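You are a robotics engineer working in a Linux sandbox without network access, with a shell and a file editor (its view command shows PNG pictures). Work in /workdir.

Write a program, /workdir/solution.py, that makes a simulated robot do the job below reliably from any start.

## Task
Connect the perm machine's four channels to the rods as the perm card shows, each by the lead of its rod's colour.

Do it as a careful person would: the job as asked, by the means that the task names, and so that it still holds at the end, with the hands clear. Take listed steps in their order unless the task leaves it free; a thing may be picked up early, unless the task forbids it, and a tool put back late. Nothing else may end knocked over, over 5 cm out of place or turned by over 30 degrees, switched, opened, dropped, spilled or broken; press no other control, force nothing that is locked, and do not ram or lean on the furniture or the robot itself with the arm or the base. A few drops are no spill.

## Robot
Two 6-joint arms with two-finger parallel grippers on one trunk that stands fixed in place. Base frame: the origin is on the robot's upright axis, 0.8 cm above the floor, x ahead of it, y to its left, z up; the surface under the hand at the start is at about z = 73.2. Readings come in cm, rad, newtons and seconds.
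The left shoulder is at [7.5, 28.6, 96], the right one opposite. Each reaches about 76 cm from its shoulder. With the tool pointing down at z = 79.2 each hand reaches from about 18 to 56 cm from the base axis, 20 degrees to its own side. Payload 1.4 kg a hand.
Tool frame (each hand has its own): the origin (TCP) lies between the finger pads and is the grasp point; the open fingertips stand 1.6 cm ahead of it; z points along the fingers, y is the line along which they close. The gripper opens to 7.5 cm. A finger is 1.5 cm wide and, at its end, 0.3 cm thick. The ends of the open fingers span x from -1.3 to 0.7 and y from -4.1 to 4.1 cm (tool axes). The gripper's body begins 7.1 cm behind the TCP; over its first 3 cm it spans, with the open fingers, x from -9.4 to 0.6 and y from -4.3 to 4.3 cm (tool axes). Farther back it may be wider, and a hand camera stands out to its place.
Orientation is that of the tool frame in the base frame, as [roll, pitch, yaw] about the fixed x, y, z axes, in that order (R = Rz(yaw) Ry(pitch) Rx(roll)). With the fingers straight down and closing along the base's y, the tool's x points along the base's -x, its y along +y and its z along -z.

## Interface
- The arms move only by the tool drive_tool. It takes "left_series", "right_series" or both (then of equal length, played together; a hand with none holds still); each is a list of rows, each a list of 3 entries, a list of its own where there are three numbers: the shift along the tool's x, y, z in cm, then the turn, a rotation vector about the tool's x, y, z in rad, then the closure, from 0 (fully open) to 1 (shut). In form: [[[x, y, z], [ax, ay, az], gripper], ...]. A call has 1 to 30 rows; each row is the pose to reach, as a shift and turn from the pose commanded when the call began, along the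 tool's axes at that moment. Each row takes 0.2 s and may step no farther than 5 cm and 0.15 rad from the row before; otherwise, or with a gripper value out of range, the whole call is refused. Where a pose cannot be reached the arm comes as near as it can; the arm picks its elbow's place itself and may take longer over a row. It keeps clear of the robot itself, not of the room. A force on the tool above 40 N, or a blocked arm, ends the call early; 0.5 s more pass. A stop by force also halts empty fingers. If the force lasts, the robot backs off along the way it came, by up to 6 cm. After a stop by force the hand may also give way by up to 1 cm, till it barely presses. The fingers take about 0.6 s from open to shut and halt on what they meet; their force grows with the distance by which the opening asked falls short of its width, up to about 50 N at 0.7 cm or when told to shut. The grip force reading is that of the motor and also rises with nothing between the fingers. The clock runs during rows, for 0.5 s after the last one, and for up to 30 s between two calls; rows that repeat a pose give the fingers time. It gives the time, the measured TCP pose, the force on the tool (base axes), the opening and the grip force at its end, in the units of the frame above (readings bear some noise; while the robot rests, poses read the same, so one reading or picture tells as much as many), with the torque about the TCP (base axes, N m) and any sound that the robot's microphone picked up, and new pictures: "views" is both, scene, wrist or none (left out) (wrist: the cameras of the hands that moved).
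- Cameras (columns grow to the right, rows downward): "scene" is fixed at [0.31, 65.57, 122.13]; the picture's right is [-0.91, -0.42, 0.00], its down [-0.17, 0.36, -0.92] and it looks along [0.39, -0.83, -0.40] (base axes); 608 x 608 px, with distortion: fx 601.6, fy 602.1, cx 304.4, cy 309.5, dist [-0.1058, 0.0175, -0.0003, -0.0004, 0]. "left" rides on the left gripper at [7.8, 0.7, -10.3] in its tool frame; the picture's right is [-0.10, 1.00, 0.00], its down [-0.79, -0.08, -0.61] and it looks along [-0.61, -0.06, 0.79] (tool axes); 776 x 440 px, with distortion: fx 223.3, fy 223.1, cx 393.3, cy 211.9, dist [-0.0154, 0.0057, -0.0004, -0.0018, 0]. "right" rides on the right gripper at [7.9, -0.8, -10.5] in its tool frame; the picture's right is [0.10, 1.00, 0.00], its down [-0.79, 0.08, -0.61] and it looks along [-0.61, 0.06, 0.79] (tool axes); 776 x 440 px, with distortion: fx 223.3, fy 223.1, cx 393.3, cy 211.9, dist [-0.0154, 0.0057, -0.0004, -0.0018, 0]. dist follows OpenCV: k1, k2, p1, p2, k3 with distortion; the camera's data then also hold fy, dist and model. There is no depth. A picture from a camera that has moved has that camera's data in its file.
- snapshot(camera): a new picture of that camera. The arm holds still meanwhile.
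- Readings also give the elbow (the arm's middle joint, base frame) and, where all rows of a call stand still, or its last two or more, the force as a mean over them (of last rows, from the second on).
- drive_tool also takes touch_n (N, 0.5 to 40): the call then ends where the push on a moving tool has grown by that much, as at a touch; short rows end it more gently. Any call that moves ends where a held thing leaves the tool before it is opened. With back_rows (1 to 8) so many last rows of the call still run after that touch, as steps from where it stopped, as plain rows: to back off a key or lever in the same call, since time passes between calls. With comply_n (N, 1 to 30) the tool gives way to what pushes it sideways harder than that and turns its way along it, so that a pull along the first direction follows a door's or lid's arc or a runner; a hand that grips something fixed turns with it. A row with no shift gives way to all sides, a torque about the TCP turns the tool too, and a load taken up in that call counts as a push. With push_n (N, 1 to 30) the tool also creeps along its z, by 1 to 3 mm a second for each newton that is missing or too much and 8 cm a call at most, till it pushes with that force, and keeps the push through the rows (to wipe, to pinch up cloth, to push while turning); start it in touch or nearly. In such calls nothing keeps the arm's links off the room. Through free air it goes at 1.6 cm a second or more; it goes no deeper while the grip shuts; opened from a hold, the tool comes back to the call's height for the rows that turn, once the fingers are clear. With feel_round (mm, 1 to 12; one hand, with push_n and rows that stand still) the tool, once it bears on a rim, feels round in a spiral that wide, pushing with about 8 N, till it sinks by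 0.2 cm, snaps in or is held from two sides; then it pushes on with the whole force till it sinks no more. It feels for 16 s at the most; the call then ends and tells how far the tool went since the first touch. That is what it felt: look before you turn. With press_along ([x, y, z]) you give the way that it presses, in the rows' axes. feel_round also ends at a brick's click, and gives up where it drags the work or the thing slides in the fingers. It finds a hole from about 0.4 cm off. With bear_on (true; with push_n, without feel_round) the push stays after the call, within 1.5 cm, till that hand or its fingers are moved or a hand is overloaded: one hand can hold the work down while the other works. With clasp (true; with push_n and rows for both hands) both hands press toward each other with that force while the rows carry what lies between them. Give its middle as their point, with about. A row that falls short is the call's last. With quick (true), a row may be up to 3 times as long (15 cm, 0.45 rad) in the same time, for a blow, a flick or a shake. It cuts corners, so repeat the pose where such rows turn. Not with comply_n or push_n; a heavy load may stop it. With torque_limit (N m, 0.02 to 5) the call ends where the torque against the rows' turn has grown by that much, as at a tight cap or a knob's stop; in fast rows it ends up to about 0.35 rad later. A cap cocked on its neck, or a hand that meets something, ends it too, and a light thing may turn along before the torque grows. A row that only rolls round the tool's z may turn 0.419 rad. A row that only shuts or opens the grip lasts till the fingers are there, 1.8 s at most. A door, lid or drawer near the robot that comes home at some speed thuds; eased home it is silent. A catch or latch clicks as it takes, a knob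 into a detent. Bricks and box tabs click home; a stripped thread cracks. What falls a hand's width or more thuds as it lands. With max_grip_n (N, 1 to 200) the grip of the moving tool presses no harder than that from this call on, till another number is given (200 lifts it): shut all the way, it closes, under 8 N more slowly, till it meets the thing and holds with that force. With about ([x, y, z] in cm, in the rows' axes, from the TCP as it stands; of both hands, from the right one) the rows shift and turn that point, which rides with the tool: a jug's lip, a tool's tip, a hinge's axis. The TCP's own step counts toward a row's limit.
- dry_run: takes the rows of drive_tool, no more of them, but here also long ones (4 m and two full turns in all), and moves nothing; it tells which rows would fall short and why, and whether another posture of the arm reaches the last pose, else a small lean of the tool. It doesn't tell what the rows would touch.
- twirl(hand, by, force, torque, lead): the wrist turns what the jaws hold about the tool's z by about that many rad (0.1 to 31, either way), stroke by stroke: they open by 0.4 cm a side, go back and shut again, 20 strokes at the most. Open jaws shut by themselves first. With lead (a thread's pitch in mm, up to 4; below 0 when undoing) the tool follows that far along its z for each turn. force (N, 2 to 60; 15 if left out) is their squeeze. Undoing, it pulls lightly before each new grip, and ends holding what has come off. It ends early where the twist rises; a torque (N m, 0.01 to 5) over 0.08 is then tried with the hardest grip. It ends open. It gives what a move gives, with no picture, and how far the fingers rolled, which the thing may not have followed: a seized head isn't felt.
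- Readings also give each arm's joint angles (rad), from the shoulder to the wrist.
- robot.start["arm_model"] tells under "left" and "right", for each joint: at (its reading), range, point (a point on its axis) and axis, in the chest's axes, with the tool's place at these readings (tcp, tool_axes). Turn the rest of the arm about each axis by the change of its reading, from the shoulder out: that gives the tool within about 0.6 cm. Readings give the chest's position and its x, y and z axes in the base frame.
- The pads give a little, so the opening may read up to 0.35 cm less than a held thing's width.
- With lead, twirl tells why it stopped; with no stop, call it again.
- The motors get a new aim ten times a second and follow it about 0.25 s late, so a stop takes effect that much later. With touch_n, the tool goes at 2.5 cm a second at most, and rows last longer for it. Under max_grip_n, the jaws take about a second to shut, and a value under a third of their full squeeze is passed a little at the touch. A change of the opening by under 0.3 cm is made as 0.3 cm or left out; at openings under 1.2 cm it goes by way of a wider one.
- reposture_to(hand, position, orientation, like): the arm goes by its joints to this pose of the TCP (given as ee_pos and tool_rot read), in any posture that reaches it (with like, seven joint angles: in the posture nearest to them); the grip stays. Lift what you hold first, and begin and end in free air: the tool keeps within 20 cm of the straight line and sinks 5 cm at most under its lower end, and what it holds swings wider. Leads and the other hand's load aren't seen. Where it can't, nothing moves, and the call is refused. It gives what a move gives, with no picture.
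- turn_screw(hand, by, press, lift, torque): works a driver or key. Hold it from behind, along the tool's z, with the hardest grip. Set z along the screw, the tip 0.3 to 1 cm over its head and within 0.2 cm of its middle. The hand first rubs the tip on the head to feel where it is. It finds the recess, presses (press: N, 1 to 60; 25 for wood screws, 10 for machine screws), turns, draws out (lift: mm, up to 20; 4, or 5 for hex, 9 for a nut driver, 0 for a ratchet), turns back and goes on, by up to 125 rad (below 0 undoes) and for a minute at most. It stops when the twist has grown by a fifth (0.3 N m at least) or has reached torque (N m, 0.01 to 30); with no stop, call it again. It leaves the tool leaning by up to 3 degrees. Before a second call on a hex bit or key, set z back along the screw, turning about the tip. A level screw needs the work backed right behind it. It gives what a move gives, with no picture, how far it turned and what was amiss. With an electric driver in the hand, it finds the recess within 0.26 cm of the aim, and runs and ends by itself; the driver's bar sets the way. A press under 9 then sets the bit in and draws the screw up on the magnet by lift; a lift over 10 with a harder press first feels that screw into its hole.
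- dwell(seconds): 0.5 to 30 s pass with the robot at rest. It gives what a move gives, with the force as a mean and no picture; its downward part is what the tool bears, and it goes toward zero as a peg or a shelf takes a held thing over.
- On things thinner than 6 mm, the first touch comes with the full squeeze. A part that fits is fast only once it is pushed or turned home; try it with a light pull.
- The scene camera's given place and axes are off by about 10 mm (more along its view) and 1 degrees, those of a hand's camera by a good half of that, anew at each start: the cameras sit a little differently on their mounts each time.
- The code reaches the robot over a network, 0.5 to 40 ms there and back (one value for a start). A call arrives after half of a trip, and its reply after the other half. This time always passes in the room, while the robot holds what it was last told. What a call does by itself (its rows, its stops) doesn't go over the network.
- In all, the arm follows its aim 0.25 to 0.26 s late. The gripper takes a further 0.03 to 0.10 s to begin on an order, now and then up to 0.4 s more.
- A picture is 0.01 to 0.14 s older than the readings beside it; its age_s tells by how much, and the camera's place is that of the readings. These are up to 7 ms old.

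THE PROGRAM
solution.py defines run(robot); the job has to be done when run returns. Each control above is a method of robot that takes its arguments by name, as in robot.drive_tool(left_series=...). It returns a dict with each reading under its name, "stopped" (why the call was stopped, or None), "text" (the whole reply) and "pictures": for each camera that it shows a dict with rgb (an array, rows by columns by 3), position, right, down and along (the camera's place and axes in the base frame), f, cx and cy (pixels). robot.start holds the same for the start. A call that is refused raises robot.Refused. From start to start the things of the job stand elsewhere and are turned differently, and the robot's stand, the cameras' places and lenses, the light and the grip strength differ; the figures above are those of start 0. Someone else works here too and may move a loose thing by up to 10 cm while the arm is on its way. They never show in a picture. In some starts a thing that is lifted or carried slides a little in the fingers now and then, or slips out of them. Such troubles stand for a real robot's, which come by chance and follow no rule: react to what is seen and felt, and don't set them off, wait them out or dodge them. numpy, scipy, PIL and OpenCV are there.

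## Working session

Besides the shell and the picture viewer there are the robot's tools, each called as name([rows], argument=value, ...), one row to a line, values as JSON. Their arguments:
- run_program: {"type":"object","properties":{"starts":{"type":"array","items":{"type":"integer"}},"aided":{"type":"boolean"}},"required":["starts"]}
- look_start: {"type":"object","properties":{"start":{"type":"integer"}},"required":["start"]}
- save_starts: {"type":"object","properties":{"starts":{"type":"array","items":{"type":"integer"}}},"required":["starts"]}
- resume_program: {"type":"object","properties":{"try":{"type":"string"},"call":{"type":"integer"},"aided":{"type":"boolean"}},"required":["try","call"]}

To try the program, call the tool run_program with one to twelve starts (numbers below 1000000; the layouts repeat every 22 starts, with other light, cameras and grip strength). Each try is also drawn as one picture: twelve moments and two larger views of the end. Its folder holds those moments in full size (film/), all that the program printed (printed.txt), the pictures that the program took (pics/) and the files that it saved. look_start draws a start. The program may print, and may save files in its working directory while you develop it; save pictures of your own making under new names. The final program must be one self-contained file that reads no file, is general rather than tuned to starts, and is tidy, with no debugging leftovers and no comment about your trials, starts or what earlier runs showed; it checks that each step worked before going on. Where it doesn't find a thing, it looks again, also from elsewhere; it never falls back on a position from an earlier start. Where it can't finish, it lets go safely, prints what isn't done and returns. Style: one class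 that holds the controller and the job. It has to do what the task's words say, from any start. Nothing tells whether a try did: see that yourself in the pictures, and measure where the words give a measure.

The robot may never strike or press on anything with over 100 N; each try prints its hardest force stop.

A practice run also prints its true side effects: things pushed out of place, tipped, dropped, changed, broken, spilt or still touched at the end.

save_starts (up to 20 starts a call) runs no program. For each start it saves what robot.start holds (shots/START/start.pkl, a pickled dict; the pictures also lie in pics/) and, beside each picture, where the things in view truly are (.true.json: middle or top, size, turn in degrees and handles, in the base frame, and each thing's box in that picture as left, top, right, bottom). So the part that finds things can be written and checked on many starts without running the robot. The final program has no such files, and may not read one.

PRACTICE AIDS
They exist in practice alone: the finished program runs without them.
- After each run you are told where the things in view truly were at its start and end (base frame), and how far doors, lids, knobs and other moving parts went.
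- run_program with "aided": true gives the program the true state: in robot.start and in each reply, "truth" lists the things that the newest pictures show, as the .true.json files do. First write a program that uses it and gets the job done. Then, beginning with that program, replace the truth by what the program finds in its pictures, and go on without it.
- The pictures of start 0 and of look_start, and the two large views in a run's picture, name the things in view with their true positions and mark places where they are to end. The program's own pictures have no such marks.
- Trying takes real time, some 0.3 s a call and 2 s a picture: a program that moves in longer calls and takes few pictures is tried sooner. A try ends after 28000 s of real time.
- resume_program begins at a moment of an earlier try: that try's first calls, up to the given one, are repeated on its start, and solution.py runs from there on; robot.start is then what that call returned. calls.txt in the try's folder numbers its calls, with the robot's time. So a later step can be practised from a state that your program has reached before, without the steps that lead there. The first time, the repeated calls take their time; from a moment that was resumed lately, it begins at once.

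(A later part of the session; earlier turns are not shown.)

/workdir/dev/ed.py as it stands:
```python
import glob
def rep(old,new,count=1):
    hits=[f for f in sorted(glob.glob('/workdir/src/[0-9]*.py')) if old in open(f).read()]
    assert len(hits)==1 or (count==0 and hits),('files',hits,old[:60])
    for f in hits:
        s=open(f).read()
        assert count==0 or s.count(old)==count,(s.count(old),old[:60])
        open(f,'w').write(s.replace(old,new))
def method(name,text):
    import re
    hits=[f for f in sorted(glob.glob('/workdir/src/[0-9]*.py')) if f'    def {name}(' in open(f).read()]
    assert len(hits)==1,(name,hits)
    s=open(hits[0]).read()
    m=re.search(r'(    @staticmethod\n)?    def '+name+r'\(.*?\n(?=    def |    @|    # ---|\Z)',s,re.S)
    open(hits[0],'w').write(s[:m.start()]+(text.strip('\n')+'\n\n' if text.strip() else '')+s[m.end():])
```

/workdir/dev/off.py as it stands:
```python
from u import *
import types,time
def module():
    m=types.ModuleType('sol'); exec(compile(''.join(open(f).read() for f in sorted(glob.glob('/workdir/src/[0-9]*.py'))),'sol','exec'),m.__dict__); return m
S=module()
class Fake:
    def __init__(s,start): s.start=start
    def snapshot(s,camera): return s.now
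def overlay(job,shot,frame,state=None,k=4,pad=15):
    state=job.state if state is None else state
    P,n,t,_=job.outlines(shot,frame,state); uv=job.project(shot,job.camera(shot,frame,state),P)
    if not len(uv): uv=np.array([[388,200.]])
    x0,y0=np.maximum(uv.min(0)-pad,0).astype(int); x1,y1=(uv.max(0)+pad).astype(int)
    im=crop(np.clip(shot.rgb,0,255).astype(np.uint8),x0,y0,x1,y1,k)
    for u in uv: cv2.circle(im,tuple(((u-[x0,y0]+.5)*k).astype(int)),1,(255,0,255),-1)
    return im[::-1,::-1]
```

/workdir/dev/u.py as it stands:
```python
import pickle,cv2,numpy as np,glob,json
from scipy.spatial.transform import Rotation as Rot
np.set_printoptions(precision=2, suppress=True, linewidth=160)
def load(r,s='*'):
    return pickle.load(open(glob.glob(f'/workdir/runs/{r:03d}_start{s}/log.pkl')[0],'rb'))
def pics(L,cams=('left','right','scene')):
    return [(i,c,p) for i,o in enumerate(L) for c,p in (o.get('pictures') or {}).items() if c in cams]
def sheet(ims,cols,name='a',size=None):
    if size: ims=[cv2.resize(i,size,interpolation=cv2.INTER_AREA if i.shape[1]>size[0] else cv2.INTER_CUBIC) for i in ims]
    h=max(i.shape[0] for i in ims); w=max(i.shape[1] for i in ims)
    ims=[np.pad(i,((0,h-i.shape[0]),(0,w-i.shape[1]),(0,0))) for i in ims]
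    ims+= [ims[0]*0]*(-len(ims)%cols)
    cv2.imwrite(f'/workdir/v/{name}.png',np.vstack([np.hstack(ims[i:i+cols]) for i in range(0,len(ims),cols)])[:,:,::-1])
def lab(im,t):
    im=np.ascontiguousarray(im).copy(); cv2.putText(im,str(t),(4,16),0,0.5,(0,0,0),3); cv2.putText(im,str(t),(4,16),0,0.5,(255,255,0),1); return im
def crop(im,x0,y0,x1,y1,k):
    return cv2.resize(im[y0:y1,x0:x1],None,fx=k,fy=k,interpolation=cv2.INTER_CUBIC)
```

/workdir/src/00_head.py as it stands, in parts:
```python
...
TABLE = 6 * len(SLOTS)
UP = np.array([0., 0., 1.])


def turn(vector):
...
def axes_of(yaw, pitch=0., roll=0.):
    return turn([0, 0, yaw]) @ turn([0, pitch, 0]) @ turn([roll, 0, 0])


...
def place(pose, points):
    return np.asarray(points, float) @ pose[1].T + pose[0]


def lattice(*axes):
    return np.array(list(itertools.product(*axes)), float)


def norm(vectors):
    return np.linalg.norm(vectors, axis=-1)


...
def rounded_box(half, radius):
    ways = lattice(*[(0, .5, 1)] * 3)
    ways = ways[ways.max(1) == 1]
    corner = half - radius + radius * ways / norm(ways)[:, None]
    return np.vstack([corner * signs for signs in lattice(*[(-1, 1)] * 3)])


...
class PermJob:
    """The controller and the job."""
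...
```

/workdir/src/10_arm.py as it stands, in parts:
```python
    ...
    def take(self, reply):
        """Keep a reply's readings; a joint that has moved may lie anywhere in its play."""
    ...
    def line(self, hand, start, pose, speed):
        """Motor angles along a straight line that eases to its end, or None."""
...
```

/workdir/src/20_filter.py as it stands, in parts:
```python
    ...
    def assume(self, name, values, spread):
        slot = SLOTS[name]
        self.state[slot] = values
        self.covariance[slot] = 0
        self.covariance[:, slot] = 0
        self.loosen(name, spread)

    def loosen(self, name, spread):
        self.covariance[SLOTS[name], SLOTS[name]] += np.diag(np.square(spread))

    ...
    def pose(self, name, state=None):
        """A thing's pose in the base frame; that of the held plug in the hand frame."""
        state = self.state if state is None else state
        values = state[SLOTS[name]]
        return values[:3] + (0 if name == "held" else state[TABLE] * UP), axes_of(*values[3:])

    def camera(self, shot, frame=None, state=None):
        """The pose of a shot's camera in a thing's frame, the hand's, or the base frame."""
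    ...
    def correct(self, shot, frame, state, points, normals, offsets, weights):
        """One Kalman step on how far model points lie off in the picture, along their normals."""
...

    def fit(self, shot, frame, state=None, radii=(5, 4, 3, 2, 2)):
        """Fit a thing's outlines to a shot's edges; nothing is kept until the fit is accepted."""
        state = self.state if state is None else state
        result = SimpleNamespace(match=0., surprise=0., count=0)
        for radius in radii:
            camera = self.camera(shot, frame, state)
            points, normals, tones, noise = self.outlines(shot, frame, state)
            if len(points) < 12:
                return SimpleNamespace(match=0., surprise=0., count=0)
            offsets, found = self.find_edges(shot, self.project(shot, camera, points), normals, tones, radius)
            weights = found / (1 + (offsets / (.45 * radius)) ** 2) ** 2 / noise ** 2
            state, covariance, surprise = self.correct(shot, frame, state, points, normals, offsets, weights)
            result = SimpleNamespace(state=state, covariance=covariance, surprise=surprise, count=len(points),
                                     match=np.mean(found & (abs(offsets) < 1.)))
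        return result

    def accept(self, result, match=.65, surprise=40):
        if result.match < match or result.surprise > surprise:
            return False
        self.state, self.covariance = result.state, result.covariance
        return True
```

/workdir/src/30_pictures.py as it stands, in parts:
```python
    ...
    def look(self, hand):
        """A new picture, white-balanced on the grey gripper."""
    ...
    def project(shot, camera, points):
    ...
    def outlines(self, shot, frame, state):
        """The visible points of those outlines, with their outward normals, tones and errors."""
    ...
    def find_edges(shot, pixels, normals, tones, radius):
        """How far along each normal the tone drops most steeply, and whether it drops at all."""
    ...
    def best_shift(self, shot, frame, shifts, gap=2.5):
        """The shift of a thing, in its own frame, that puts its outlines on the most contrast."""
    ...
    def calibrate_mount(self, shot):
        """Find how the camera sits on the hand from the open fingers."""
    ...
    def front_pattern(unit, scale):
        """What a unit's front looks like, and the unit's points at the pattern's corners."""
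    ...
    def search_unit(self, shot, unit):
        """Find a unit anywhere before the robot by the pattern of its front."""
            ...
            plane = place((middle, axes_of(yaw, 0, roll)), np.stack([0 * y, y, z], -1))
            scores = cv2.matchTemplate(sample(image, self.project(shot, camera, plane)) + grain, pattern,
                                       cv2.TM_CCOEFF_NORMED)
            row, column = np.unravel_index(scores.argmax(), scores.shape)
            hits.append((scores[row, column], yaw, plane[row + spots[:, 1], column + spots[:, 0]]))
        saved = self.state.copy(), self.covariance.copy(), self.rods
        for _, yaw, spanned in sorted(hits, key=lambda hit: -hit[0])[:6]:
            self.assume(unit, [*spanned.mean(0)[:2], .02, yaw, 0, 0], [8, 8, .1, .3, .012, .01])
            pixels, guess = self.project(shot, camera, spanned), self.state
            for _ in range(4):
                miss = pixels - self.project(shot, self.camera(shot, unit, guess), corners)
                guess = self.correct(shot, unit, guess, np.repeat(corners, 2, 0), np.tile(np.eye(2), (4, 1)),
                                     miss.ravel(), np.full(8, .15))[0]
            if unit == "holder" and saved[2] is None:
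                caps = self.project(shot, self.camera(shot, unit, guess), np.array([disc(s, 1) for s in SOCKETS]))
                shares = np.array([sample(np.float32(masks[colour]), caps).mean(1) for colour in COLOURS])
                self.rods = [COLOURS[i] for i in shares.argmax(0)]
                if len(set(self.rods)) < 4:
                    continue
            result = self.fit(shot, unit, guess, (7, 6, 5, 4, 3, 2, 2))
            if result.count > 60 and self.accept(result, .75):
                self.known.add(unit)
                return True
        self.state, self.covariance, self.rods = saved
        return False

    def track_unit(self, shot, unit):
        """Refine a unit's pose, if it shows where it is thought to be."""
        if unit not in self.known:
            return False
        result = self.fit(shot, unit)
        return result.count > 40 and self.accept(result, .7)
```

View /workdir/start0/pics/000_scene.png

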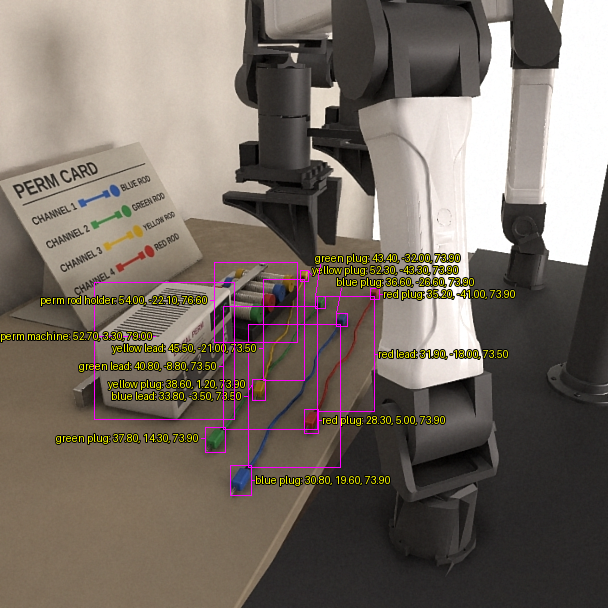

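```bash
cd /workdir && cat dev/e3.py; ls runs/006_start0 runs/006_start0/film; cat shots/0/pics/000_scene.true.json | head -c 3500; cd dev; python -c "
from u import *
L=load(6,0)
P=pics(L,('left','right'))
sheet([lab(p['rgb'][::-1,::-1],f'{i} {c}') for i,c,p in P][:36],6,size=(388,220))
"
```

```text
def run(robot):
    d=Dev(robot); D=np.radians
    import io,contextlib
    try:
      with contextlib.redirect_stdout(io.StringIO()):
        d.go('right',[32,-28,98],tool_axes(0,D(20)),views='wrist',hold=3)
        T={t['name']:t for t in robot.start['truth']+d.last['truth']}
        d.go('left',[32,15,98],tool_axes(0,D(20)),views='wrist',hold=3)
        T.update({t['name']:t for t in d.last['truth']})
        z0=T['perm machine']['foot_top_z'][0]
        for h,name,sg in (('left','perm machine',1),('right','perm rod holder',-1)):
            o='right' if h=='left' else 'left'
            d.go(o,[30,-sg*48,100],tool_axes(0,D(10)))
            t=T[name]; a=D(t['yaw']+90); Rz=Rot.from_euler('z',a).as_matrix()
            c=np.array([*t['centre'][:2],z0])+Rz@[-6,0,0]
            for (x,y,z,hd,tl,g) in [(-14,0,16,0,30,0),(-12,0,14,0,45,1),(-6,0,15,0,50,1),(-4,0,14,0,45,1),(-7,0,9,0,45,1),(-6,0,6.5,0,45,.8),(-6,6,6.5,0,45,.8),(-6,-6,6.5,0,45,.6),(-6,0,6.5,0,45,.8),
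                                  (-14,0,14,0,10,1),(-15,0,10,0,0,1),(-13,sg*8,14,-sg*25,35,1),(-13,-sg*8,14,sg*30,35,1),(-12,-sg*10,10,sg*55,45,1),(-11,-sg*14,8,sg*75,45,1),(-11,-sg*14,8,sg*80,10,1),(-14,0,16,0,30,0)]:
                d.go(h,c+Rz@[x,y,z],tool_axes(a+D(hd),D(tl)),g=g,hold=5,views='wrist')
            d.go(h,[30,sg*25,100],tool_axes(0,D(10)),hold=3,views='wrist')
        d.go('left',[34,4,92],tool_axes(0,D(45)),g=1)
        d.go('right',[35,-12,100],tool_axes(D(90),D(50)),g=0,hold=5,views='wrist')
        d.go('right',[35,-5,93],tool_axes(D(90),D(50)),g=0,hold=5,views='wrist')
        d.go('right',[35,-7,102],tool_axes(D(90),D(65)),g=0,hold=5,views='both')
    finally:
        d.save()
runs/006_start0:
calls.txt
film
film.png
log.pkl
pics
printed.txt
solution.py

runs/006_start0/film:
00_0s.png
01_13s.png
02_18s.png
03_32s.png
04_37s.png
05_50s.png
06_56s.png
07_69s.png
08_77s.png
09_89s.png
10_97s.png
11_102s.png
{"time_s": 0.0, "things": [{"name": "red lead", "centre": [31.9, -18.0, 73.5], "corners": [[34.9, -38.7, 73.9], [34.9, -38.7, 73.9], [28.6, 2.7, 73.9], [28.6, 2.7, 73.9]], "top_z": 73.9, "box": [317, 296, 374, 411]}, {"name": "red plug", "centre": [28.3, 5.0, 73.9], "size": [1.4, 1.4, 5.2], "yaw": -171.0, "tilt": 90, "foot_top_z": [73.2, 74.6], "box": [304, 409, 318, 433]}, {"name": "red plug", "centre": [35.2, -41.0, 73.9], "size": [1.4, 1.4, 5.2], "yaw": -171.0, "tilt": 90, "foot_top_z": [73.2, 74.6], "box": [370, 288, 379, 299]}, {"name": "blue lead", "centre": [33.8, -3.5, 73.5], "corners": [[36.3, -24.2, 73.9], [36.3, -24.2, 73.9], [31.1, 17.2, 73.9], [31.1, 17.2, 73.9]], "top_z": 73.9, "box": [248, 324, 340, 467]}, {"name": "blue plug", "centre": [30.8, 19.6, 73.9], "size": [1.4, 1.4, 5.2], "yaw": -173.0, "tilt": 90, "foot_top_z": [73.2, 74.6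], "box": [230, 465, 251, 495]}, {"name": "blue plug", "centre": [36.6, -26.6, 73.9], "size": [1.4, 1.4, 5.2], "yaw": -173.0, "tilt": 90, "foot_top_z": [73.2, 74.6], "box": [336, 313, 347, 326]}, {"name": "yellow lead", "centre": [45.5, -21.0, 73.5], "corners": [[51.6, -41.0, 73.9], [51.6, -41.0, 73.9], [39.3, -1.1, 74.0], [39.3, -1.1, 74.0]], "top_z": 74.0, "box": [263, 279, 304, 380]}, {"name": "yellow plug", "centre": [38.6, 1.2, 73.9], "size": [1.4, 1.4, 5.2], "yaw": -163.0, "tilt": 88, "foot_top_z": [73.2, 74.7], "box": [252, 379, 265, 400]}, {"name": "yellow plug", "centre": [52.3, -43.3, 73.9], "size": [1.4, 1.4, 5.2], "yaw": -163.0, "tilt": 90, "foot_top_z": [73.2, 74.6], "box": [300, 270, 308, 281]}, {"name": "green lead", "centre": [40.8, -8.8, 73.5], "corners": [[43.1, -29.6, 73.9], [43.1, -29.6, 73.9], [38.1, 11.9, 73.9], [38.1, 11.9, 73.9]], "top_z": 73.9, "box": [223, 306, 317, 429]}, {"name": "green plug", "centre": [37.8, 14.3, 73.9], "size": [1.4, 1.4, 5.2], "yaw": -173.0, "tilt": 90, "foot_top_z": [73.2, 74.6], "box": [205, 427, 225, 452]}, {"name": "green plug", "centre": [43.4, -32.0, 73.9], "size": [1.4, 1.4, 5.2], "yaw": -173.0, "tilt": 90, "foot_top_z": [73.2, 74.6], "box": [315, 296, 325, 308]}, {"name": "perm machine", "centre": [52.7, 3.3, 79.0], "size": [21.0, 12.0, 11.7], "yaw": -81.0, "tilt": 0, "foot_top_z": [73.2, 84.9], "box": [94, 282, 234, 419]}, {"name": "perm rod holder", "centre": [54.0, -22.1, 76.6], "size": [21.0, 12.0, 6.7], "yaw": -85.0, "tilt": 1, "foot_top_z": [73.2, 80.1], "box": [214, 262, 297, 342]}]}
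```

View /workdir/v/a.png

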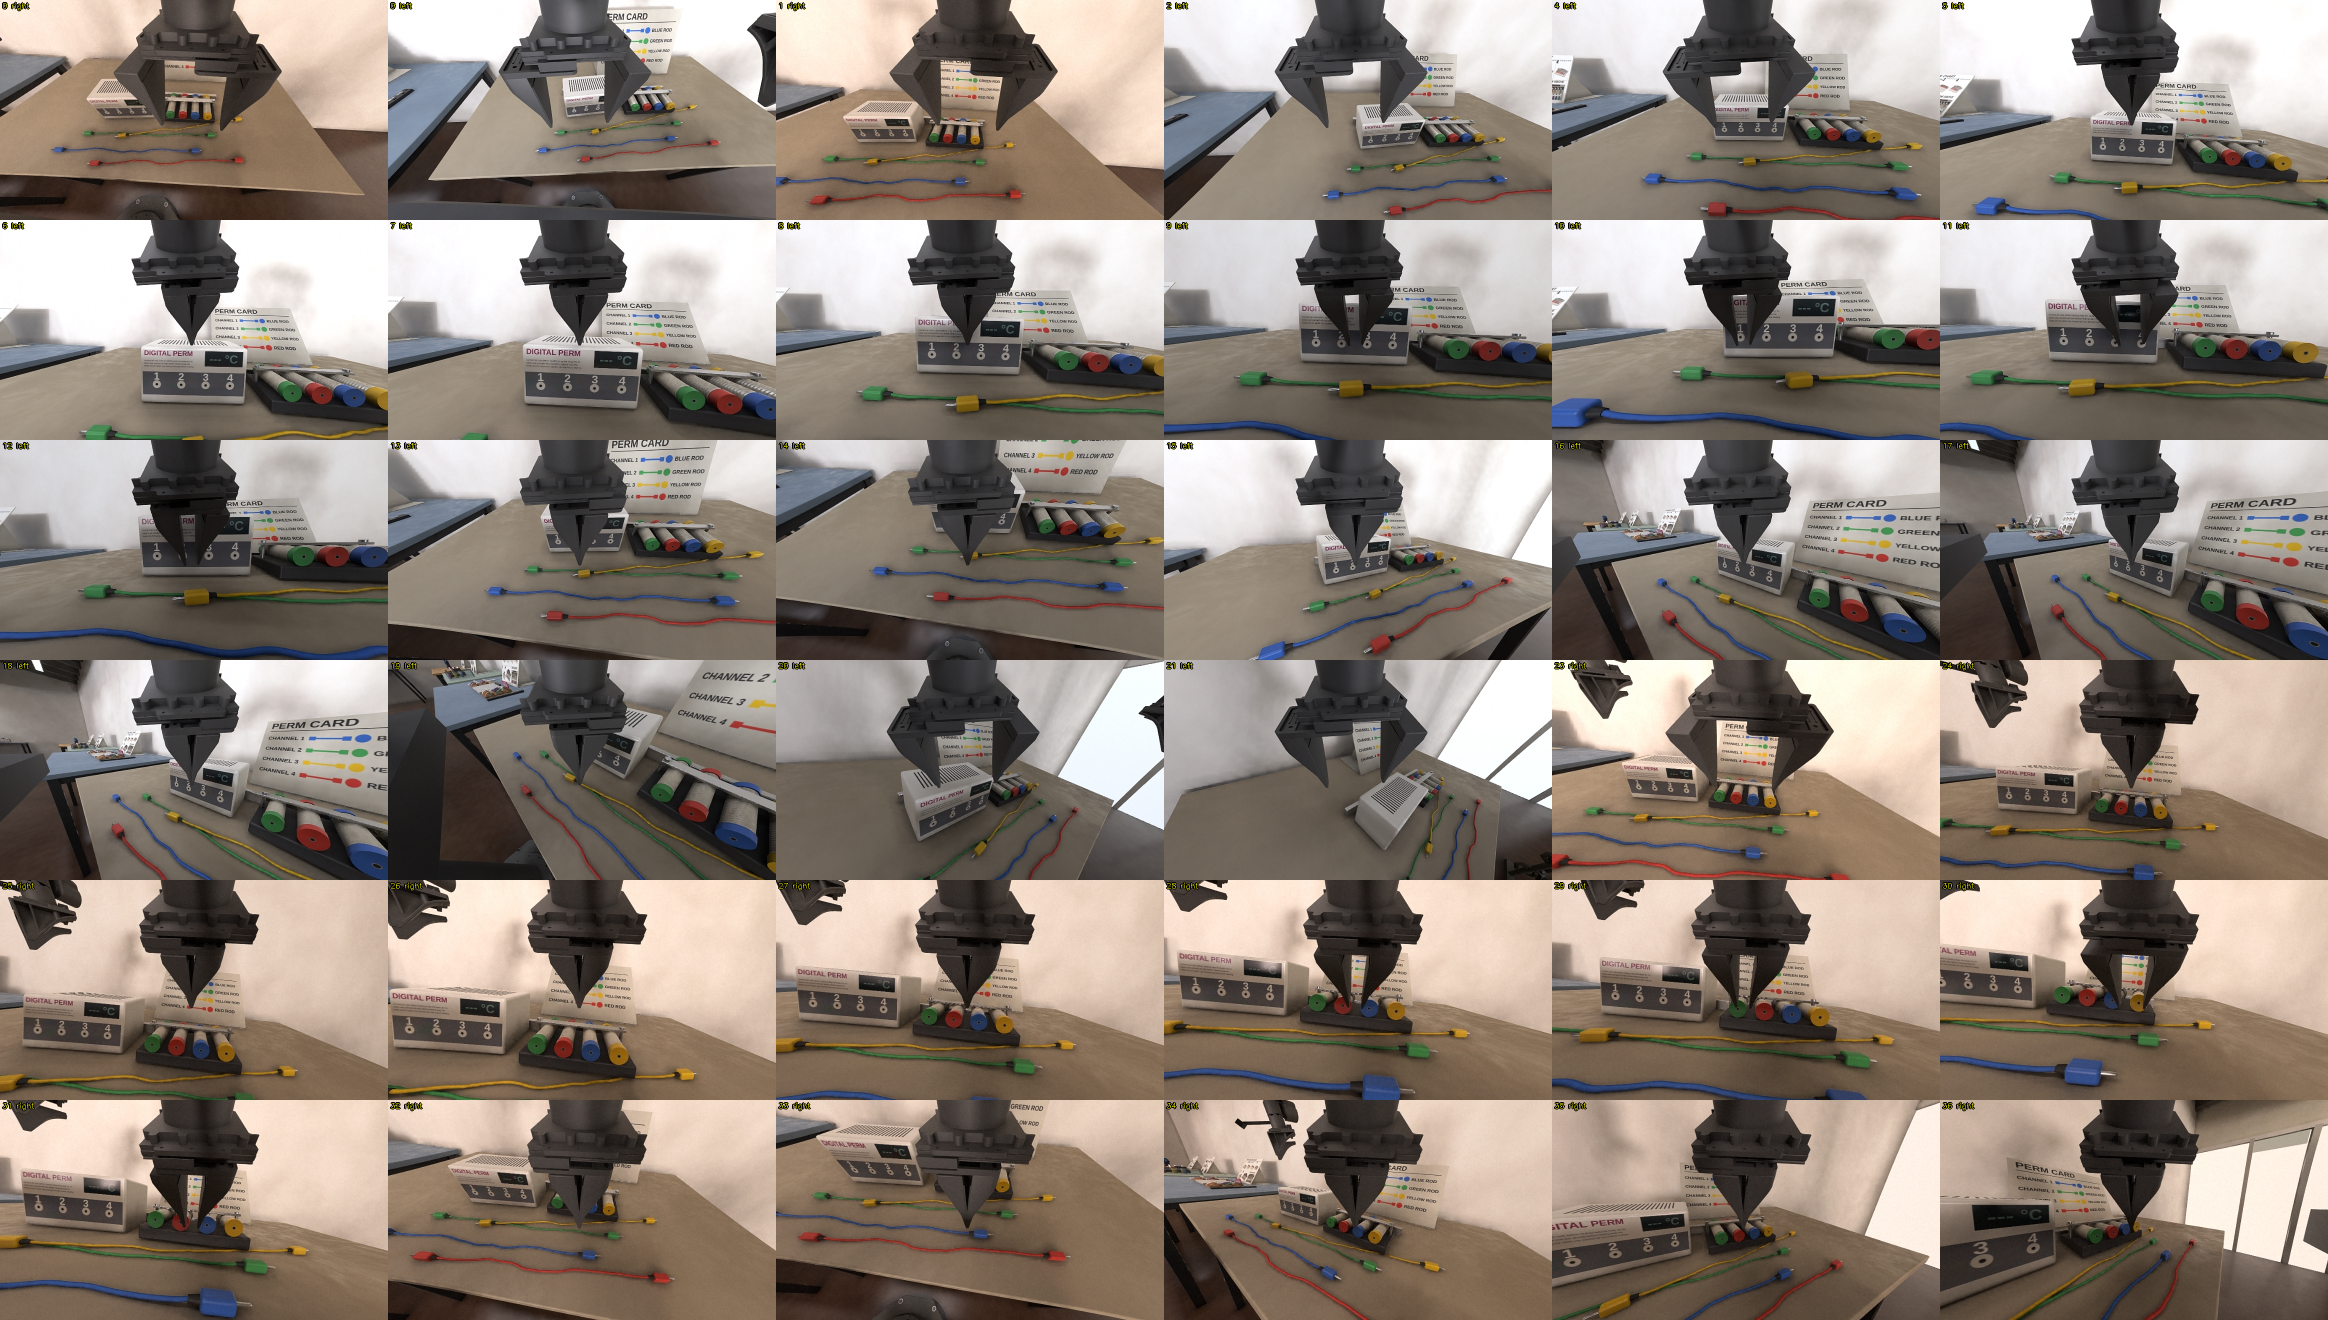

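```bash
cd /workdir/dev && python - <<'E'
from ed import *
rep('''            pixels, guess = self.project(shot, camera, spanned), self.state
            for _ in range(4):
                miss = pixels - self.project(shot, self.camera(shot, unit, guess), corners)
                guess = self.correct(shot, unit, guess, np.repeat(corners, 2, 0), np.tile(np.eye(2), (4, 1)),
                                     miss.ravel(), np.full(8, .15))[0]
''','''            guess = self.explain(shot, unit, corners, self.project(shot, camera, spanned))
''')
rep('''    def fit(self, shot, frame''','''    def explain(self, shot, frame, points, pixels):
        """The likeliest state that puts points of a thing near these pixels."""
        guess = self.state
        for _ in range(4):
            miss = pixels - self.project(shot, self.camera(shot, frame, guess), points)
            guess = self.correct(shot, frame, guess, np.repeat(points, 2, 0), np.tile(np.eye(2), (len(points), 1)),
                                 miss.ravel(), np.full(miss.size, .3))[0]
        return guess

    def fit(self, shot, frame''')
method('track_unit','''
    def track_unit(self, shot, unit):
        """Refine a unit's pose, if it shows where it is thought to be or near there."""
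        if unit not in self.known:
            return False
        result = self.fit(shot, unit)
        if result.count < 40:
            return False
        if self.accept(result, .8):
            return True
        across = np.arange(-4.2, 4.3, .3)
        shift = self.best_shift(shot, unit, lattice(np.arange(-3, 3.1), across, across))
        corners = self.front_pattern(unit, 1)[1]
        guess = self.explain(shot, unit, corners, self.project(shot, self.camera(shot, unit), corners + shift))
        result = self.fit(shot, unit, guess, WIDE_SEARCH)
        return result.count >= 40 and self.accept(result, .7)
''')
rep("guess, (7, 6, 5, 4, 3, 2, 2))","guess, WIDE_SEARCH)")
rep('''UP = np.array([0., 0., 1.])
''','''UP = np.array([0., 0., 1.])
WIDE_SEARCH = (7, 6, 5, 4, 3, 2, 2)
''')
E
cat > t1.py <<'E'
from off import *
import sys
def replay(s,run=6,verbose=False):
    L=load(run,s); r=Fake(L[0]); job=S.PermJob(r); shots=[]
    order=[(4,'left'),(23,'right')]+[(i,h) for i,h,p in pics(L,('left','right')) if i not in (0,1,2,4,23)]
    for n,(i,h) in enumerate(order):
        job.take(L[i]); r.now=L[i]; shot=job.look(h); t=time.time(); o=[]
        if n<2:
            o.append(job.calibrate_mount(shot))
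            for u in S.UNITS: o.append(job.track_unit(shot,u) or job.search_unit(shot,u))
            if verbose: print(o,round(time.time()-t,1),job.rods)
        else:
            for u in S.UNITS:
                f=job.fit(shot,u); o.append((f.count,round(float(f.match),2),round(f.surprise),int(job.track_unit(shot,u))))
            if verbose and s==0: print(i,o,end=' ')
        shots.append((i,shot,job.state.copy()))
    return L,job,shots
if __name__=='__main__':
  for s in (0,3,13):
    L,job,shots=replay(s,verbose=True)
    print(); print(job.state[-1],[(job.pose(u)[0]+job.pose(u)[1]@[6,0,0],np.degrees(job.state[S.SLOTS[u]][3:])) for u in S.UNITS]); print(job.state[:6]*1000,job.state[18:24]*1000)
    print('sd',np.sqrt(np.diag(job.covariance))[:6]*1000)
E
python t1.py
```

```text
[True, True, True] 0.9 ['green', 'red', 'blue', 'yellow']
[True, True, True] 0.3 ['green', 'red', 'blue', 'yellow']
5 [(312, 1.0, 4, 1), (232, 0.91, 5, 1)] 6 [(356, 1.0, 4, 1), (286, 0.86, 5, 1)] 7 [(378, 1.0, 1, 1), (252, 0.87, 2, 1)] 8 [(345, 1.0, 1, 1), (280, 0.85, 1, 1)] 9 [(291, 1.0, 2, 1), (280, 0.85, 0, 1)] 10 [(333, 1.0, 0, 1), (162, 0.9, 0, 1)] 11 [(232, 1.0, 2, 1), (320, 0.9, 1, 1)] 12 [(250, 1.0, 2, 1), (265, 0.77, 0, 1)] 13 [(143, 0.99, 3, 1), (193, 0.94, 0, 1)] 14 [(23, 1.0, 2, 0), (218, 0.92, 2, 1)] 15 [(252, 1.0, 1, 1), (119, 0.9, 0, 1)] 16 [(285, 0.99, 3, 1), (260, 0.96, 1, 1)] 17 [(289, 1.0, 2, 1), (263, 0.98, 1, 1)] 18 [(290, 1.0, 3, 1), (252, 0.97, 0, 1)] 19 [(121, 1.0, 1, 1), (278, 0.97, 1, 1)] 20 [(279, 0.97, 1, 1), (106, 0.87, 0, 1)] 21 [(225, 0.42, 1, 0), (90, 0.68, 6, 0)] 24 [(304, 1.0, 2, 1), (175, 0.89, 1, 1)] 25 [(342, 1.0, 6, 1), (228, 0.9, 0, 1)] 26 [(362, 1.0, 4, 1), (253, 0.89, 1, 1)] 27 [(347, 1.0, 3, 1), (221, 0.9, 0, 1)] 28 [(356, 1.0, 3, 1), (193, 0.88,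 0, 1)] 29 [(355, 1.0, 3, 1), (230, 0.9, 2, 1)] 30 [(318, 1.0, 4, 1), (177, 0.82, 2, 1)] 31 [(350, 1.0, 1, 1), (190, 0.82, 1, 1)] 32 [(276, 0.99, 6, 1), (73, 0.95, 3, 1)] 33 [(251, 1.0, 3, 1), (0, 0.0, 0, 0)] 34 [(211, 0.99, 2, 1), (138, 0.84, 2, 1)] 35 [(367, 1.0, 3, 1), (148, 0.91, 1, 1)] 36 [(311, 1.0, 1, 1), (135, 0.81, 0, 1)] 37 [(320, 1.0, 8, 1), (120, 0.78, 1, 1)] 38 [(319, 1.0, 5, 1), (67, 0.87, 0, 1)] 39 [(279, 0.99, 0, 1), (154, 0.91, 0, 1)] 40 [(228, 0.97, 2, 1), (104, 0.9, 0, 1)] 42 [(254, 0.98, 6, 1), (0, 0.0, 0, 0)] 43 [(291, 0.68, 4, 1), (0, 0.0, 0, 0)] 44 [(214, 0.71, 6, 1), (0, 0.0, 0, 0)] 
73.26247927483668 [(array([52.73,  2.99, 73.14]), array([9.9 , 0.49, 0.02])), (array([ 54.1 , -22.29,  73.21]), array([ 5.25,  1.58, -0.15]))]
[-13.01  -3.47   7.06  -3.33 -19.68 138.91] [ 10.56  -4.73   1.7  -24.92  40.33  -6.63]
sd [1.65 2.68 3.1  1.97 1.98 4.86]
[True, True, True] 0.9 ['green', 'red', 'blue', 'yellow']
[True, True, True] 0.3 ['green', 'red', 'blue', 'yellow']

73.95559113479757 [(array([54.51, 10.17, 73.94]), array([1.96, 0.36, 0.  ])), (array([ 56.26, -13.18,  73.93]), array([1.48, 0.4 , 0.09]))]
[-37.44   0.31   6.43  54.91  -1.71 -27.19] [ 44.44  -4.05   3.44 -39.57  -1.62 -65.75]
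sd [1.73 2.8  3.11 1.76 1.63 3.76]
[True, True, True] 0.9 ['green', 'red', 'blue', 'yellow']
[True, True, True] 0.3 ['green', 'red', 'blue', 'yellow']

74.11490001268692 [(array([62.11, -5.32, 73.92]), array([-2.95,  1.1 ,  0.01])), (array([ 59.74, -29.89,  74.09]), array([-9.45,  1.39, -0.4 ]))]
[-15.14   9.55  -1.6   13.41   8.51  -1.08] [ 19.29   1.93   7.51 -50.9    2.45  12.08]
sd [1.67 2.99 2.99 1.81 2.23 4.14]
```

```bash
cd /workdir/dev && cat > t3.py <<'E'
from t1 import *
for s in (0,3,13):
    L,job,shots=replay(s)
    for p in range(3):
        print(s,p,round(job.state[-1],2),[(job.pose(u)[0]+job.pose(u)[1]@[6,0,0],np.degrees(job.state[S.SLOTS[u]][3:])) for u in S.UNITS],job.state[:6]*1000,job.state[18:24]*1000,job.state[12:18],job.state[30:36])
        job.covariance=S.PermJob(Fake(L[0])).covariance
        for u in S.UNITS: job.loosen(u,[8,8,.1,.3,.012,.01]); job.state[S.SLOTS[u]][[2,4,5]]=0
        sur=[]
        for n,(i,shot,_) in enumerate(shots):
            job.take(L[i])
            if n<2: job.calibrate_mount(shot)
            for u in S.UNITS: sur.append(job.fit(shot,u).surprise); job.track_unit(shot,u)
        print(np.mean(sur))
E
python t3.py; cat cal.py
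```

```text
0 0 73.26 [(array([52.73,  2.99, 73.14]), array([9.9 , 0.49, 0.02])), (array([ 54.1 , -22.29,  73.21]), array([ 5.25,  1.58, -0.15]))] [-13.01  -3.47   7.06  -3.33 -19.68 138.91] [ 10.56  -4.73   1.7  -24.92  40.33  -6.63] [ 0.09 -0.01 -1.28  0.   -0.01  0.  ] [-0.12  0.4  -0.36  0.01  0.01 -0.  ]
1.6882281837943542
0 1 73.28 [(array([52.71,  3.05, 73.14]), array([9.97, 0.5 , 0.03])), (array([ 54.12, -22.23,  73.21]), array([ 5.31,  1.55, -0.15]))] [-13.62  -4.12   7.79  -2.75 -19.55 141.92] [ 11.69  -4.16   0.85 -24.9   40.53  -5.12] [ 0.12 -0.   -1.29  0.   -0.01  0.  ] [-0.14  0.4  -0.36  0.01  0.01 -0.  ]
1.684583395518387
0 2 73.28 [(array([52.72,  3.05, 73.14]), array([9.97, 0.49, 0.03])), (array([ 54.12, -22.23,  73.21]), array([ 5.31,  1.54, -0.15]))] [-13.63  -4.03   7.65  -2.64 -19.46 142.71] [ 11.69  -4.13   0.8  -24.91  40.58  -4.83] [ 0.13 -0.   -1.29  0.   -0.01  0.  ] [-0.14  0.4  -0.36  0.01  0.01 -0.  ]
1.6843174194528365
3 0 73.96 [(array([54.51, 10.17, 73.94]), array([1.96, 0.36, 0.  ])), (array([ 56.26, -13.18,  73.93]), array([1.48, 0.4 , 0.09]))] [-37.44   0.31   6.43  54.91  -1.71 -27.19] [ 44.44  -4.05   3.44 -39.57  -1.62 -65.75] [ 0.13  0.71  0.99 -0.01  0.01 -0.01] [ 0.66 -0.36  0.27 -0.01  0.    0.  ]
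2.583353257865987
3 1 74.0 [(array([54.5 , 10.23, 73.97]), array([2.02, 0.33, 0.01])), (array([ 56.27, -13.12,  73.95]), array([1.54, 0.37, 0.1 ]))] [-38.53  -1.33   7.95  54.65  -2.48 -30.04] [ 45.43  -3.86   2.65 -39.5   -1.51 -66.31] [ 0.09  0.71  0.99 -0.01  0.01 -0.01] [ 0.67 -0.37  0.27 -0.01  0.    0.  ]
2.576355784673543
3 2 74.0 [(array([54.5 , 10.23, 73.97]), array([2.03, 0.33, 0.02])), (array([ 56.27, -13.12,  73.96]), array([1.54, 0.37, 0.1 ]))] [-38.59  -1.57   8.17  54.59  -2.62 -30.7 ] [ 45.48  -3.92   2.64 -39.46  -1.53 -66.44] [ 0.08  0.71  0.99 -0.01  0.01 -0.01] [ 0.67 -0.37  0.27 -0.01  0.    0.  ]
2.5727853123207898
13 0 74.11 [(array([62.11, -5.32, 73.92]), array([-2.95,  1.1 ,  0.01])), (array([ 59.74, -29.89,  74.09]), array([-9.45,  1.39, -0.4 ]))] [-15.14   9.55  -1.6   13.41   8.51  -1.08] [ 19.29   1.93   7.51 -50.9    2.45  12.08] [ 0.11  0.66  0.17 -0.01  0.02  0.  ] [ 0.02  0.53 -0.04 -0.    0.01 -0.  ]
1.6245045577088102
13 1 74.17 [(array([62.12, -5.28, 73.96]), array([-2.91,  1.06,  0.02])), (array([ 59.76, -29.86,  74.12]), array([-9.41,  1.35, -0.38]))] [-15.7    8.59  -0.86  13.42   7.83  -3.1 ] [ 19.81   1.59   7.13 -50.82   2.67  13.3 ] [ 0.08  0.65  0.17 -0.01  0.02  0.  ] [-0.    0.52 -0.04 -0.    0.01 -0.  ]
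1.6102271510533666
13 2 74.17 [(array([62.12, -5.28, 73.97]), array([-2.9 ,  1.05,  0.03])), (array([ 59.77, -29.86,  74.12]), array([-9.4 ,  1.35, -0.38]))] [-15.75   8.46  -0.75  13.39   7.72  -3.65] [ 19.84   1.52   7.09 -50.77   2.69  13.56] [ 0.07  0.65  0.17 -0.01  0.02  0.  ] [-0.01  0.52 -0.04 -0.    0.01 -0.  ]
1.611050322408042
from vis import *
import sys
obs=[o for o in pickle.load(open('obs.pkl','rb')) if o['res']<(.16 if o['kind']==0 else .22) and o['sc']>.6]
st={s:load(6,s)[0] for s in (0,3,13)}
ch={(s,h):Chain(st[s],h) for s in st for h in ('left','right')}; keys=list(ch); S=list(st)
def torque(c,q):
    p,R,J,P=c.fk(q,True); A=J[3:].T
    pts=[((P[1]+P[2])/2,1.5,1),((P[2]+P[3])/2,1.0,2),(P[3]*.3+P[4]*.7,.45,3),(P[5],.4,4),(p+R@[-4,0,-9],.75,5)]
    return np.array([sum(m*-.0981*np.cross(A[i],x-P[i])[2] for x,m,l in pts if l>=i) for i in range(6)]),P,A
n=6*12+3*12+6+4; rows=[]
for o in obs:
    c=ch[o['s'],o['h']]; q=np.array(o['q'])[c.J]; tau,P,A=torque(c,q); cam=o['cam']; R=o['R']
    cw=o['o']+R@(cam.c+cam.c0)/2; y=np.r_[R@(cam.c-cam.c0),R@Rot.from_matrix(cam.R@cam.R0.T).as_rotvec()]
    o['tau']=tau; o['y']=y; o['cw']=cw; o['qq']=q
x=np.zeros(n)
def build(x):
  rows=[]
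  for o in obs:
    c=ch[o['s'],o['h']]; k=keys.index((o['s'],o['h']))*12; cw=o['cw']; R=o['R']; cam=o['cam']
    _,P,A=torque(c,o['qq']+.5*(x[k:k+6]+x[108:114]*o['tau']))
    Jq=np.vstack([np.cross(A,cw-P).T,A.T]); J=np.zeros((6,n)); J[:,k:k+6]=Jq; Rc=R@cam.R; J[:3,k+6:k+9]=Rc; J[3:,k+9:k+12]=Rc
    j=72+S.index(o['s'])*12+6*o['kind']; J[:3,j:j+3]=-np.eye(3); J[:3,j+3:j+6]=-np.cross(np.eye(3),cw-(o['o']+R@[6,0,0])).T; J[3:,j+3:j+6]=-np.eye(3)
    J[:,108:114]=Jq*o['tau']; J[:3,114+2*o['kind']]=-R[:,0]; J[2,115+2*o['kind']]=-1
    T=np.kron(np.eye(2),R); C=T@np.linalg.inv(o['H']/ (1 if o['kind']==0 else 6)+1e-6*np.eye(6))@T.T
    rows.append((J,o['y'],C,Jq))
  return rows
pr=1/np.r_[np.tile([.05]*6+[.2]*3+[.006]*3,6),np.tile([.04,.04,.05,.006,.006,.005],6),[.02]*6,[.5]*4]**2
def solve(sig,rows):
    H=np.diag(pr); b=np.zeros(n); ll=0
    for J,y,C,Jq in rows:
        Sg=C+Jq@np.diag(sig**2)@Jq.T; Wi=np.linalg.inv(Sg); H=H+J.T@Wi@J; b+=J.T@Wi@y; ll+=y@Wi@y+np.linalg.slogdet(Sg)[1]
    x=np.linalg.solve(H,b); return x,ll-b@x+np.linalg.slogdet(H)[1],H
for _ in range(3): rows=build(x); x=solve(np.full(6,.004),rows)[0]
while True:
    rows=build(x); x=solve(np.full(6,.004),rows)[0]
    m=[(y-J@x)@np.linalg.solve(C+Jq@Jq.T*.004**2,y-J@x) for J,y,C,Jq in rows]; i=int(np.argmax(m))
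    if m[i]<18: break
    o=obs.pop(i); print('drop',o['s'],o['i'],o['kind'],round(m[i]),end='; ')
from scipy.optimize import minimize
r=minimize(lambda l: solve(np.exp(l),rows)[1],np.log(np.full(6,.003)),method='Powell',options=dict(xtol=.05,maxiter=4)); sig=np.exp(r.x)
x,ll,H=solve(sig,rows); sd=np.sqrt(np.diag(np.linalg.inv(H)))
np.set_printoptions(precision=1)
print('noise mrad',sig*1000,'flex mrad/Nm',x[108:114]*1000,sd[108:114]*1000,'dx dz mm',x[114:]*10,sd[114:]*10)
for i,k in enumerate(keys): print(k,x[i*12:i*12+6]*1000,'sd',sd[i*12:i*12+6]*1000,x[i*12+6:i*12+9]*10,x[i*12+9:i*12+12]*1000)
print(x[72:108].reshape(6,6)*[10,10,10,57,57,57])
for o,(J,y,C,Jq) in zip(obs,rows):
    if o['s']==0 and o['kind']==0:
        D=np.diag(sig**2+.002**2); print(o['i'],o['h'][0],1000*D@Jq.T@np.linalg.solve(C+Jq@D@Jq.T,y-J@x),o['tau'])
```

```bash
cd /workdir/dev && cat > t4.py <<'E'
from t1 import *
ims=[];keep=[]
for s in (0,3,13):
    L,job,shots=replay(s)
    T={}
    for o in L:
        for t in o.get('truth',[]):
            if 'plug' in t['name']: T[(t['name'],round(t['centre'][1]/20))]=t
    for i,shot,st in shots:
        for t in T.values():
            job.state=st.copy(); job.covariance[:]=0
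            job.colour=t['name'].split()[0]
            other=[x['centre'][1] for x in T.values() if x['name']==t['name']]
            a=np.radians(t['yaw']+90); 
            if np.sin(a)*(t['centre'][1]-np.mean([min(other),max(other)]))<0: a+=np.pi
            job.assume('plug',[*t['centre'][:2],.7,a,0,0],[1,1,.3,.03,.02,.02])
            cam=job.camera(shot,'plug'); d=np.linalg.norm(cam[0]); uv=job.project(shot,cam,np.zeros(3))
            if d<15 and 60<uv[0]<716 and 30<uv[1]<400 and -cam[0]@cam[1][:,2]>3:
                ac=np.arange(-1.5,1.6,.2)
                sh=job.best_shift(shot,'plug',S.lattice(ac,ac,[0]))
                job.state[S.SLOTS['plug']][:3]+=job.pose('plug')[1]@sh
                f=job.fit(shot,'plug',None,S.WIDE_SEARCH)
                if f.count<20: continue
                job.state=f.state; cam=job.camera(shot,'plug')
                # rectify to the plane through the axis facing the camera
                n=cam[0]*[0,1,1]; n/=np.linalg.norm(n); v=np.cross(n,[1,0,0]); v*=np.sign(v[2])
                X,Y=np.meshgrid(np.arange(-3.5,3.5,1/70),np.arange(1.5,-1.5,-1/70))
                uv=job.project(shot,cam,X[...,None]*[1,0,0]+Y[...,None]*v).astype(np.float32)
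                im=np.clip(cv2.remap(shot.rgb,uv[...,0],uv[...,1],cv2.INTER_CUBIC)*1.3,0,255).astype(np.uint8)
                for x in range(-3,4): cv2.line(im,(int((x+3.5)*70),195),(int((x+3.5)*70),210),(255,255,255))
                P=np.vstack([job.outlines(shot,'plug',job.state)[0],S.PIN_TIP,S.PLUG_BOOT[32::3]])
                P=cam[0]+(P-cam[0])*(-(cam[0]@n)/((P-cam[0])@n))[:,None]
                for p in P: cv2.circle(im,(int((p[0]+3.5)*70),int((1.5-p@v)*70)),1,(255,0,255),-1)
                ims.append((d,lab(im,f'{s} {i} d{d:.1f} m{f.match:.2f} z{job.state[S.SLOTS["plug"]][2]:.2f} {cam[0]}')))
ims.sort(key=lambda x:x[0]); print(len(ims))
sheet([i for d,i in ims[:21]],3)
E
python t4.py
```

```text
8
```

View /workdir/v/a.png

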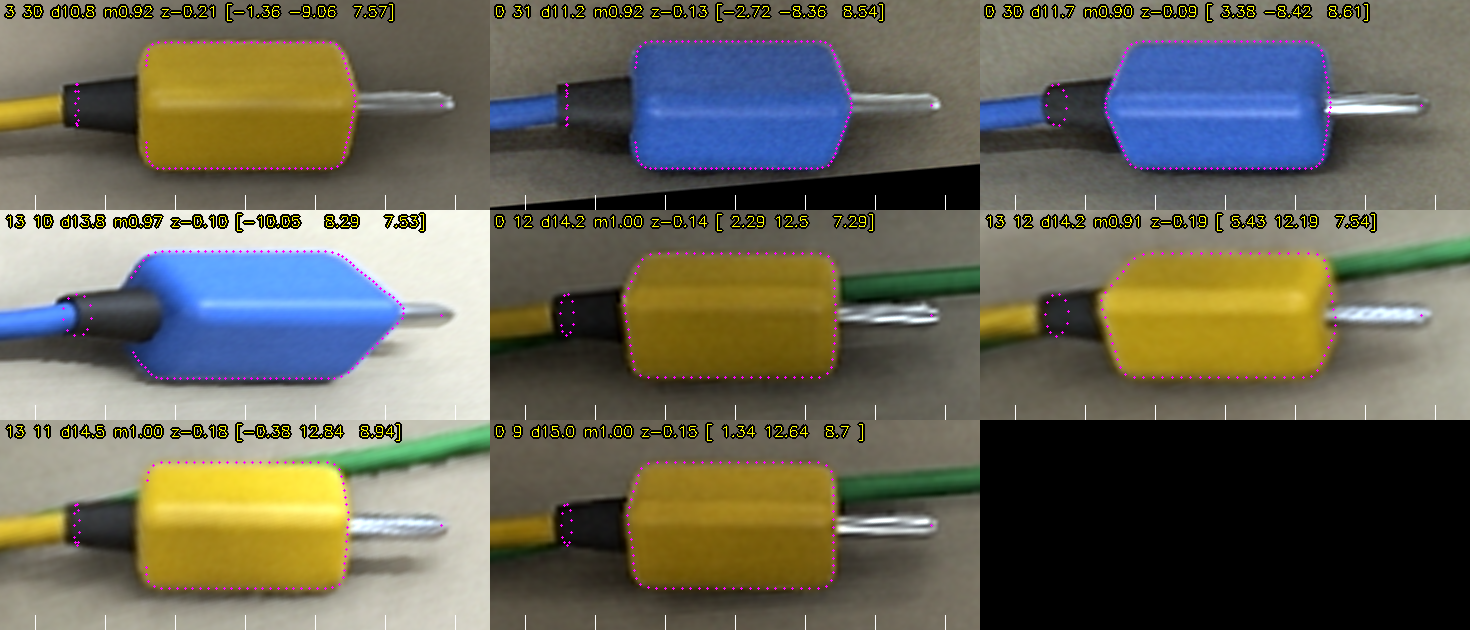

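```bash
cd /workdir/dev && cat > t5.py <<'E'
from t1 import *
from scipy.optimize import least_squares
obs={}
for s in (0,3,13):
    L,job,shots=replay(s)
    fin=job.state.copy(); cov=job.covariance.copy()
    T={}
    for o in L:
        for t in o.get('truth',[]):
            if 'plug' in t['name']: T[(t['name'],round(t['centre'][1]/20))]=t
    for i,shot,st in shots:
        job.state=fin.copy(); job.covariance=cov.copy(); job.assume(('play',shot.hand),0,S.PLAY)
        if not (job.track_unit(shot,'machine') and job.track_unit(shot,'holder')): continue
        st=job.state.copy()
        for key,t in T.items():
            job.state=st.copy(); job.covariance[:]=0
            job.colour=t['name'].split()[0]
            other=[x['centre'][1] for x in T.values() if x['name']==t['name']]
            a=np.radians(t['yaw']+90); 
            if np.sin(a)*(t['centre'][1]-np.mean([min(other),max(other)]))<0: a+=np.pi
            job.assume('plug',[*t['centre'][:2],.7,a,0,0],[1,1,.5,.03,.02,.02])
            cam=job.camera(shot,'plug'); d=np.linalg.norm(cam[0]); uv=job.project(shot,cam,np.zeros(3))
            if d<24 and 60<uv[0]<716 and 30<uv[1]<410 and -cam[0]@cam[1][:,2]>3:
                ac=np.arange(-1.5,1.6,.2)
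                sh=job.best_shift(shot,'plug',S.lattice(ac,ac,[0]))
                job.state[S.SLOTS['plug']][:3]+=job.pose('plug')[1]@sh
                f=job.fit(shot,'plug',None,S.WIDE_SEARCH)
                if f.count<20 or f.match<.85: continue
                P,n,tn,_=job.outlines(shot,'plug',f.state); uv=job.project(shot,job.camera(shot,'plug',f.state),P)
                off,ok=job.find_edges(shot,uv,n,tn,2); ok&=abs(off)<1.5
                c=job.camera(shot); obs.setdefault((s,key),[]).append((shot,(c[0]-[0,0,st[-1]],c[1]),(uv+off[:,None]*n)[ok],n[ok],[*t['centre'][:2],.7,a,0,0]))
for k,os in obs.items():
    if len(os)<5: continue
    def res(x):
        B=S.place((x[:3],S.axes_of(*x[3:6])),S.rounded_box(np.array([x[6],x[7],x[7]]),x[8]))
        r=[]
        for j,(shot,c,uv,n,_) in enumerate(os):
            r.append(((uv+x[9+2*j:11+2*j])*n).sum(1)-(job.project(shot,c,B)@n.T).max(0))
        return np.r_[np.concatenate(r),x[9:]*.7]
    r=least_squares(res,np.r_[os[0][4],1.3,.65,.2,np.zeros(2*len(os))],loss='soft_l1',f_scale=.4,max_nfev=40)
    print(k,len(os),np.round(r.x[:9],3).tolist(),np.std(r.fun).round(2),np.std(r.x[9:]).round(2))
E
time python t5.py
```

```text
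(0, ('yellow plug', 0)) 6 [38.592, 0.672, 0.218, 1.874, 0.026, 0.025, 1.368, 0.682, 0.29] 0.16 0.09
(0, ('green plug', -2)) 5 [43.677, -32.084, 0.163, -1.412, 0.016, 0.016, 1.379, 0.691, 0.294] 0.19 0.16
(3, ('blue plug', -1)) 5 [35.293, -11.333, 0.306, 4.711, 0.029, -0.007, 1.362, 0.668, 0.265] 0.33 0.4
(13, ('yellow plug', 0)) 7 [49.198, -5.718, 0.269, 1.769, 0.01, -0.021, 1.355, 0.676, 0.278] 0.27 0.34
(13, ('green plug', 0)) 5 [52.187, 6.511, 0.2, 7.748, -0.004, 0.043, 1.347, 0.671, 0.299] 0.22 0.13
real	0m39.319s
user	0m38.481s
sys	0m0.780s
```

```bash
cd /workdir/dev && cat > t6.py <<'E'
from t1 import *
ims=[]
for s in (3,):
    L,job,shots=replay(s)
    for i,shot,st in shots:
        for u,idx in (('machine',(7,8,27)),('holder',(8,26,27))):
            if i not in idx: continue
            cam=job.camera(shot,u,st); k=28
            Y,Z=np.meshgrid(np.arange(12,-12,-1/k),np.arange(13,-2,-1/k))
            uv=job.project(shot,cam,np.stack([0*Y,Y,Z],-1)).astype(np.float32)
            im=np.clip(255*(np.maximum(cv2.remap(shot.rgb,uv[...,0],uv[...,1],cv2.INTER_CUBIC),0)/255)**.7,0,255).astype(np.uint8)
            for z in range(-1,13):
                for x0 in (20,k*12-15,k*24-55): cv2.line(im,(x0,int((13-z)*k)),(x0+30,int((13-z)*k)),(255,0,255) if z%5 else (0,255,0))
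            for y in (-10.5,10.5): cv2.line(im,(int((12-y)*k),200),(int((12-y)*k),400),(0,255,255))
            ims.append(lab(im,f'{i} {cam[0]}'))
sheet(ims,2)
E
python t6.py
```

```text
(no output)
```

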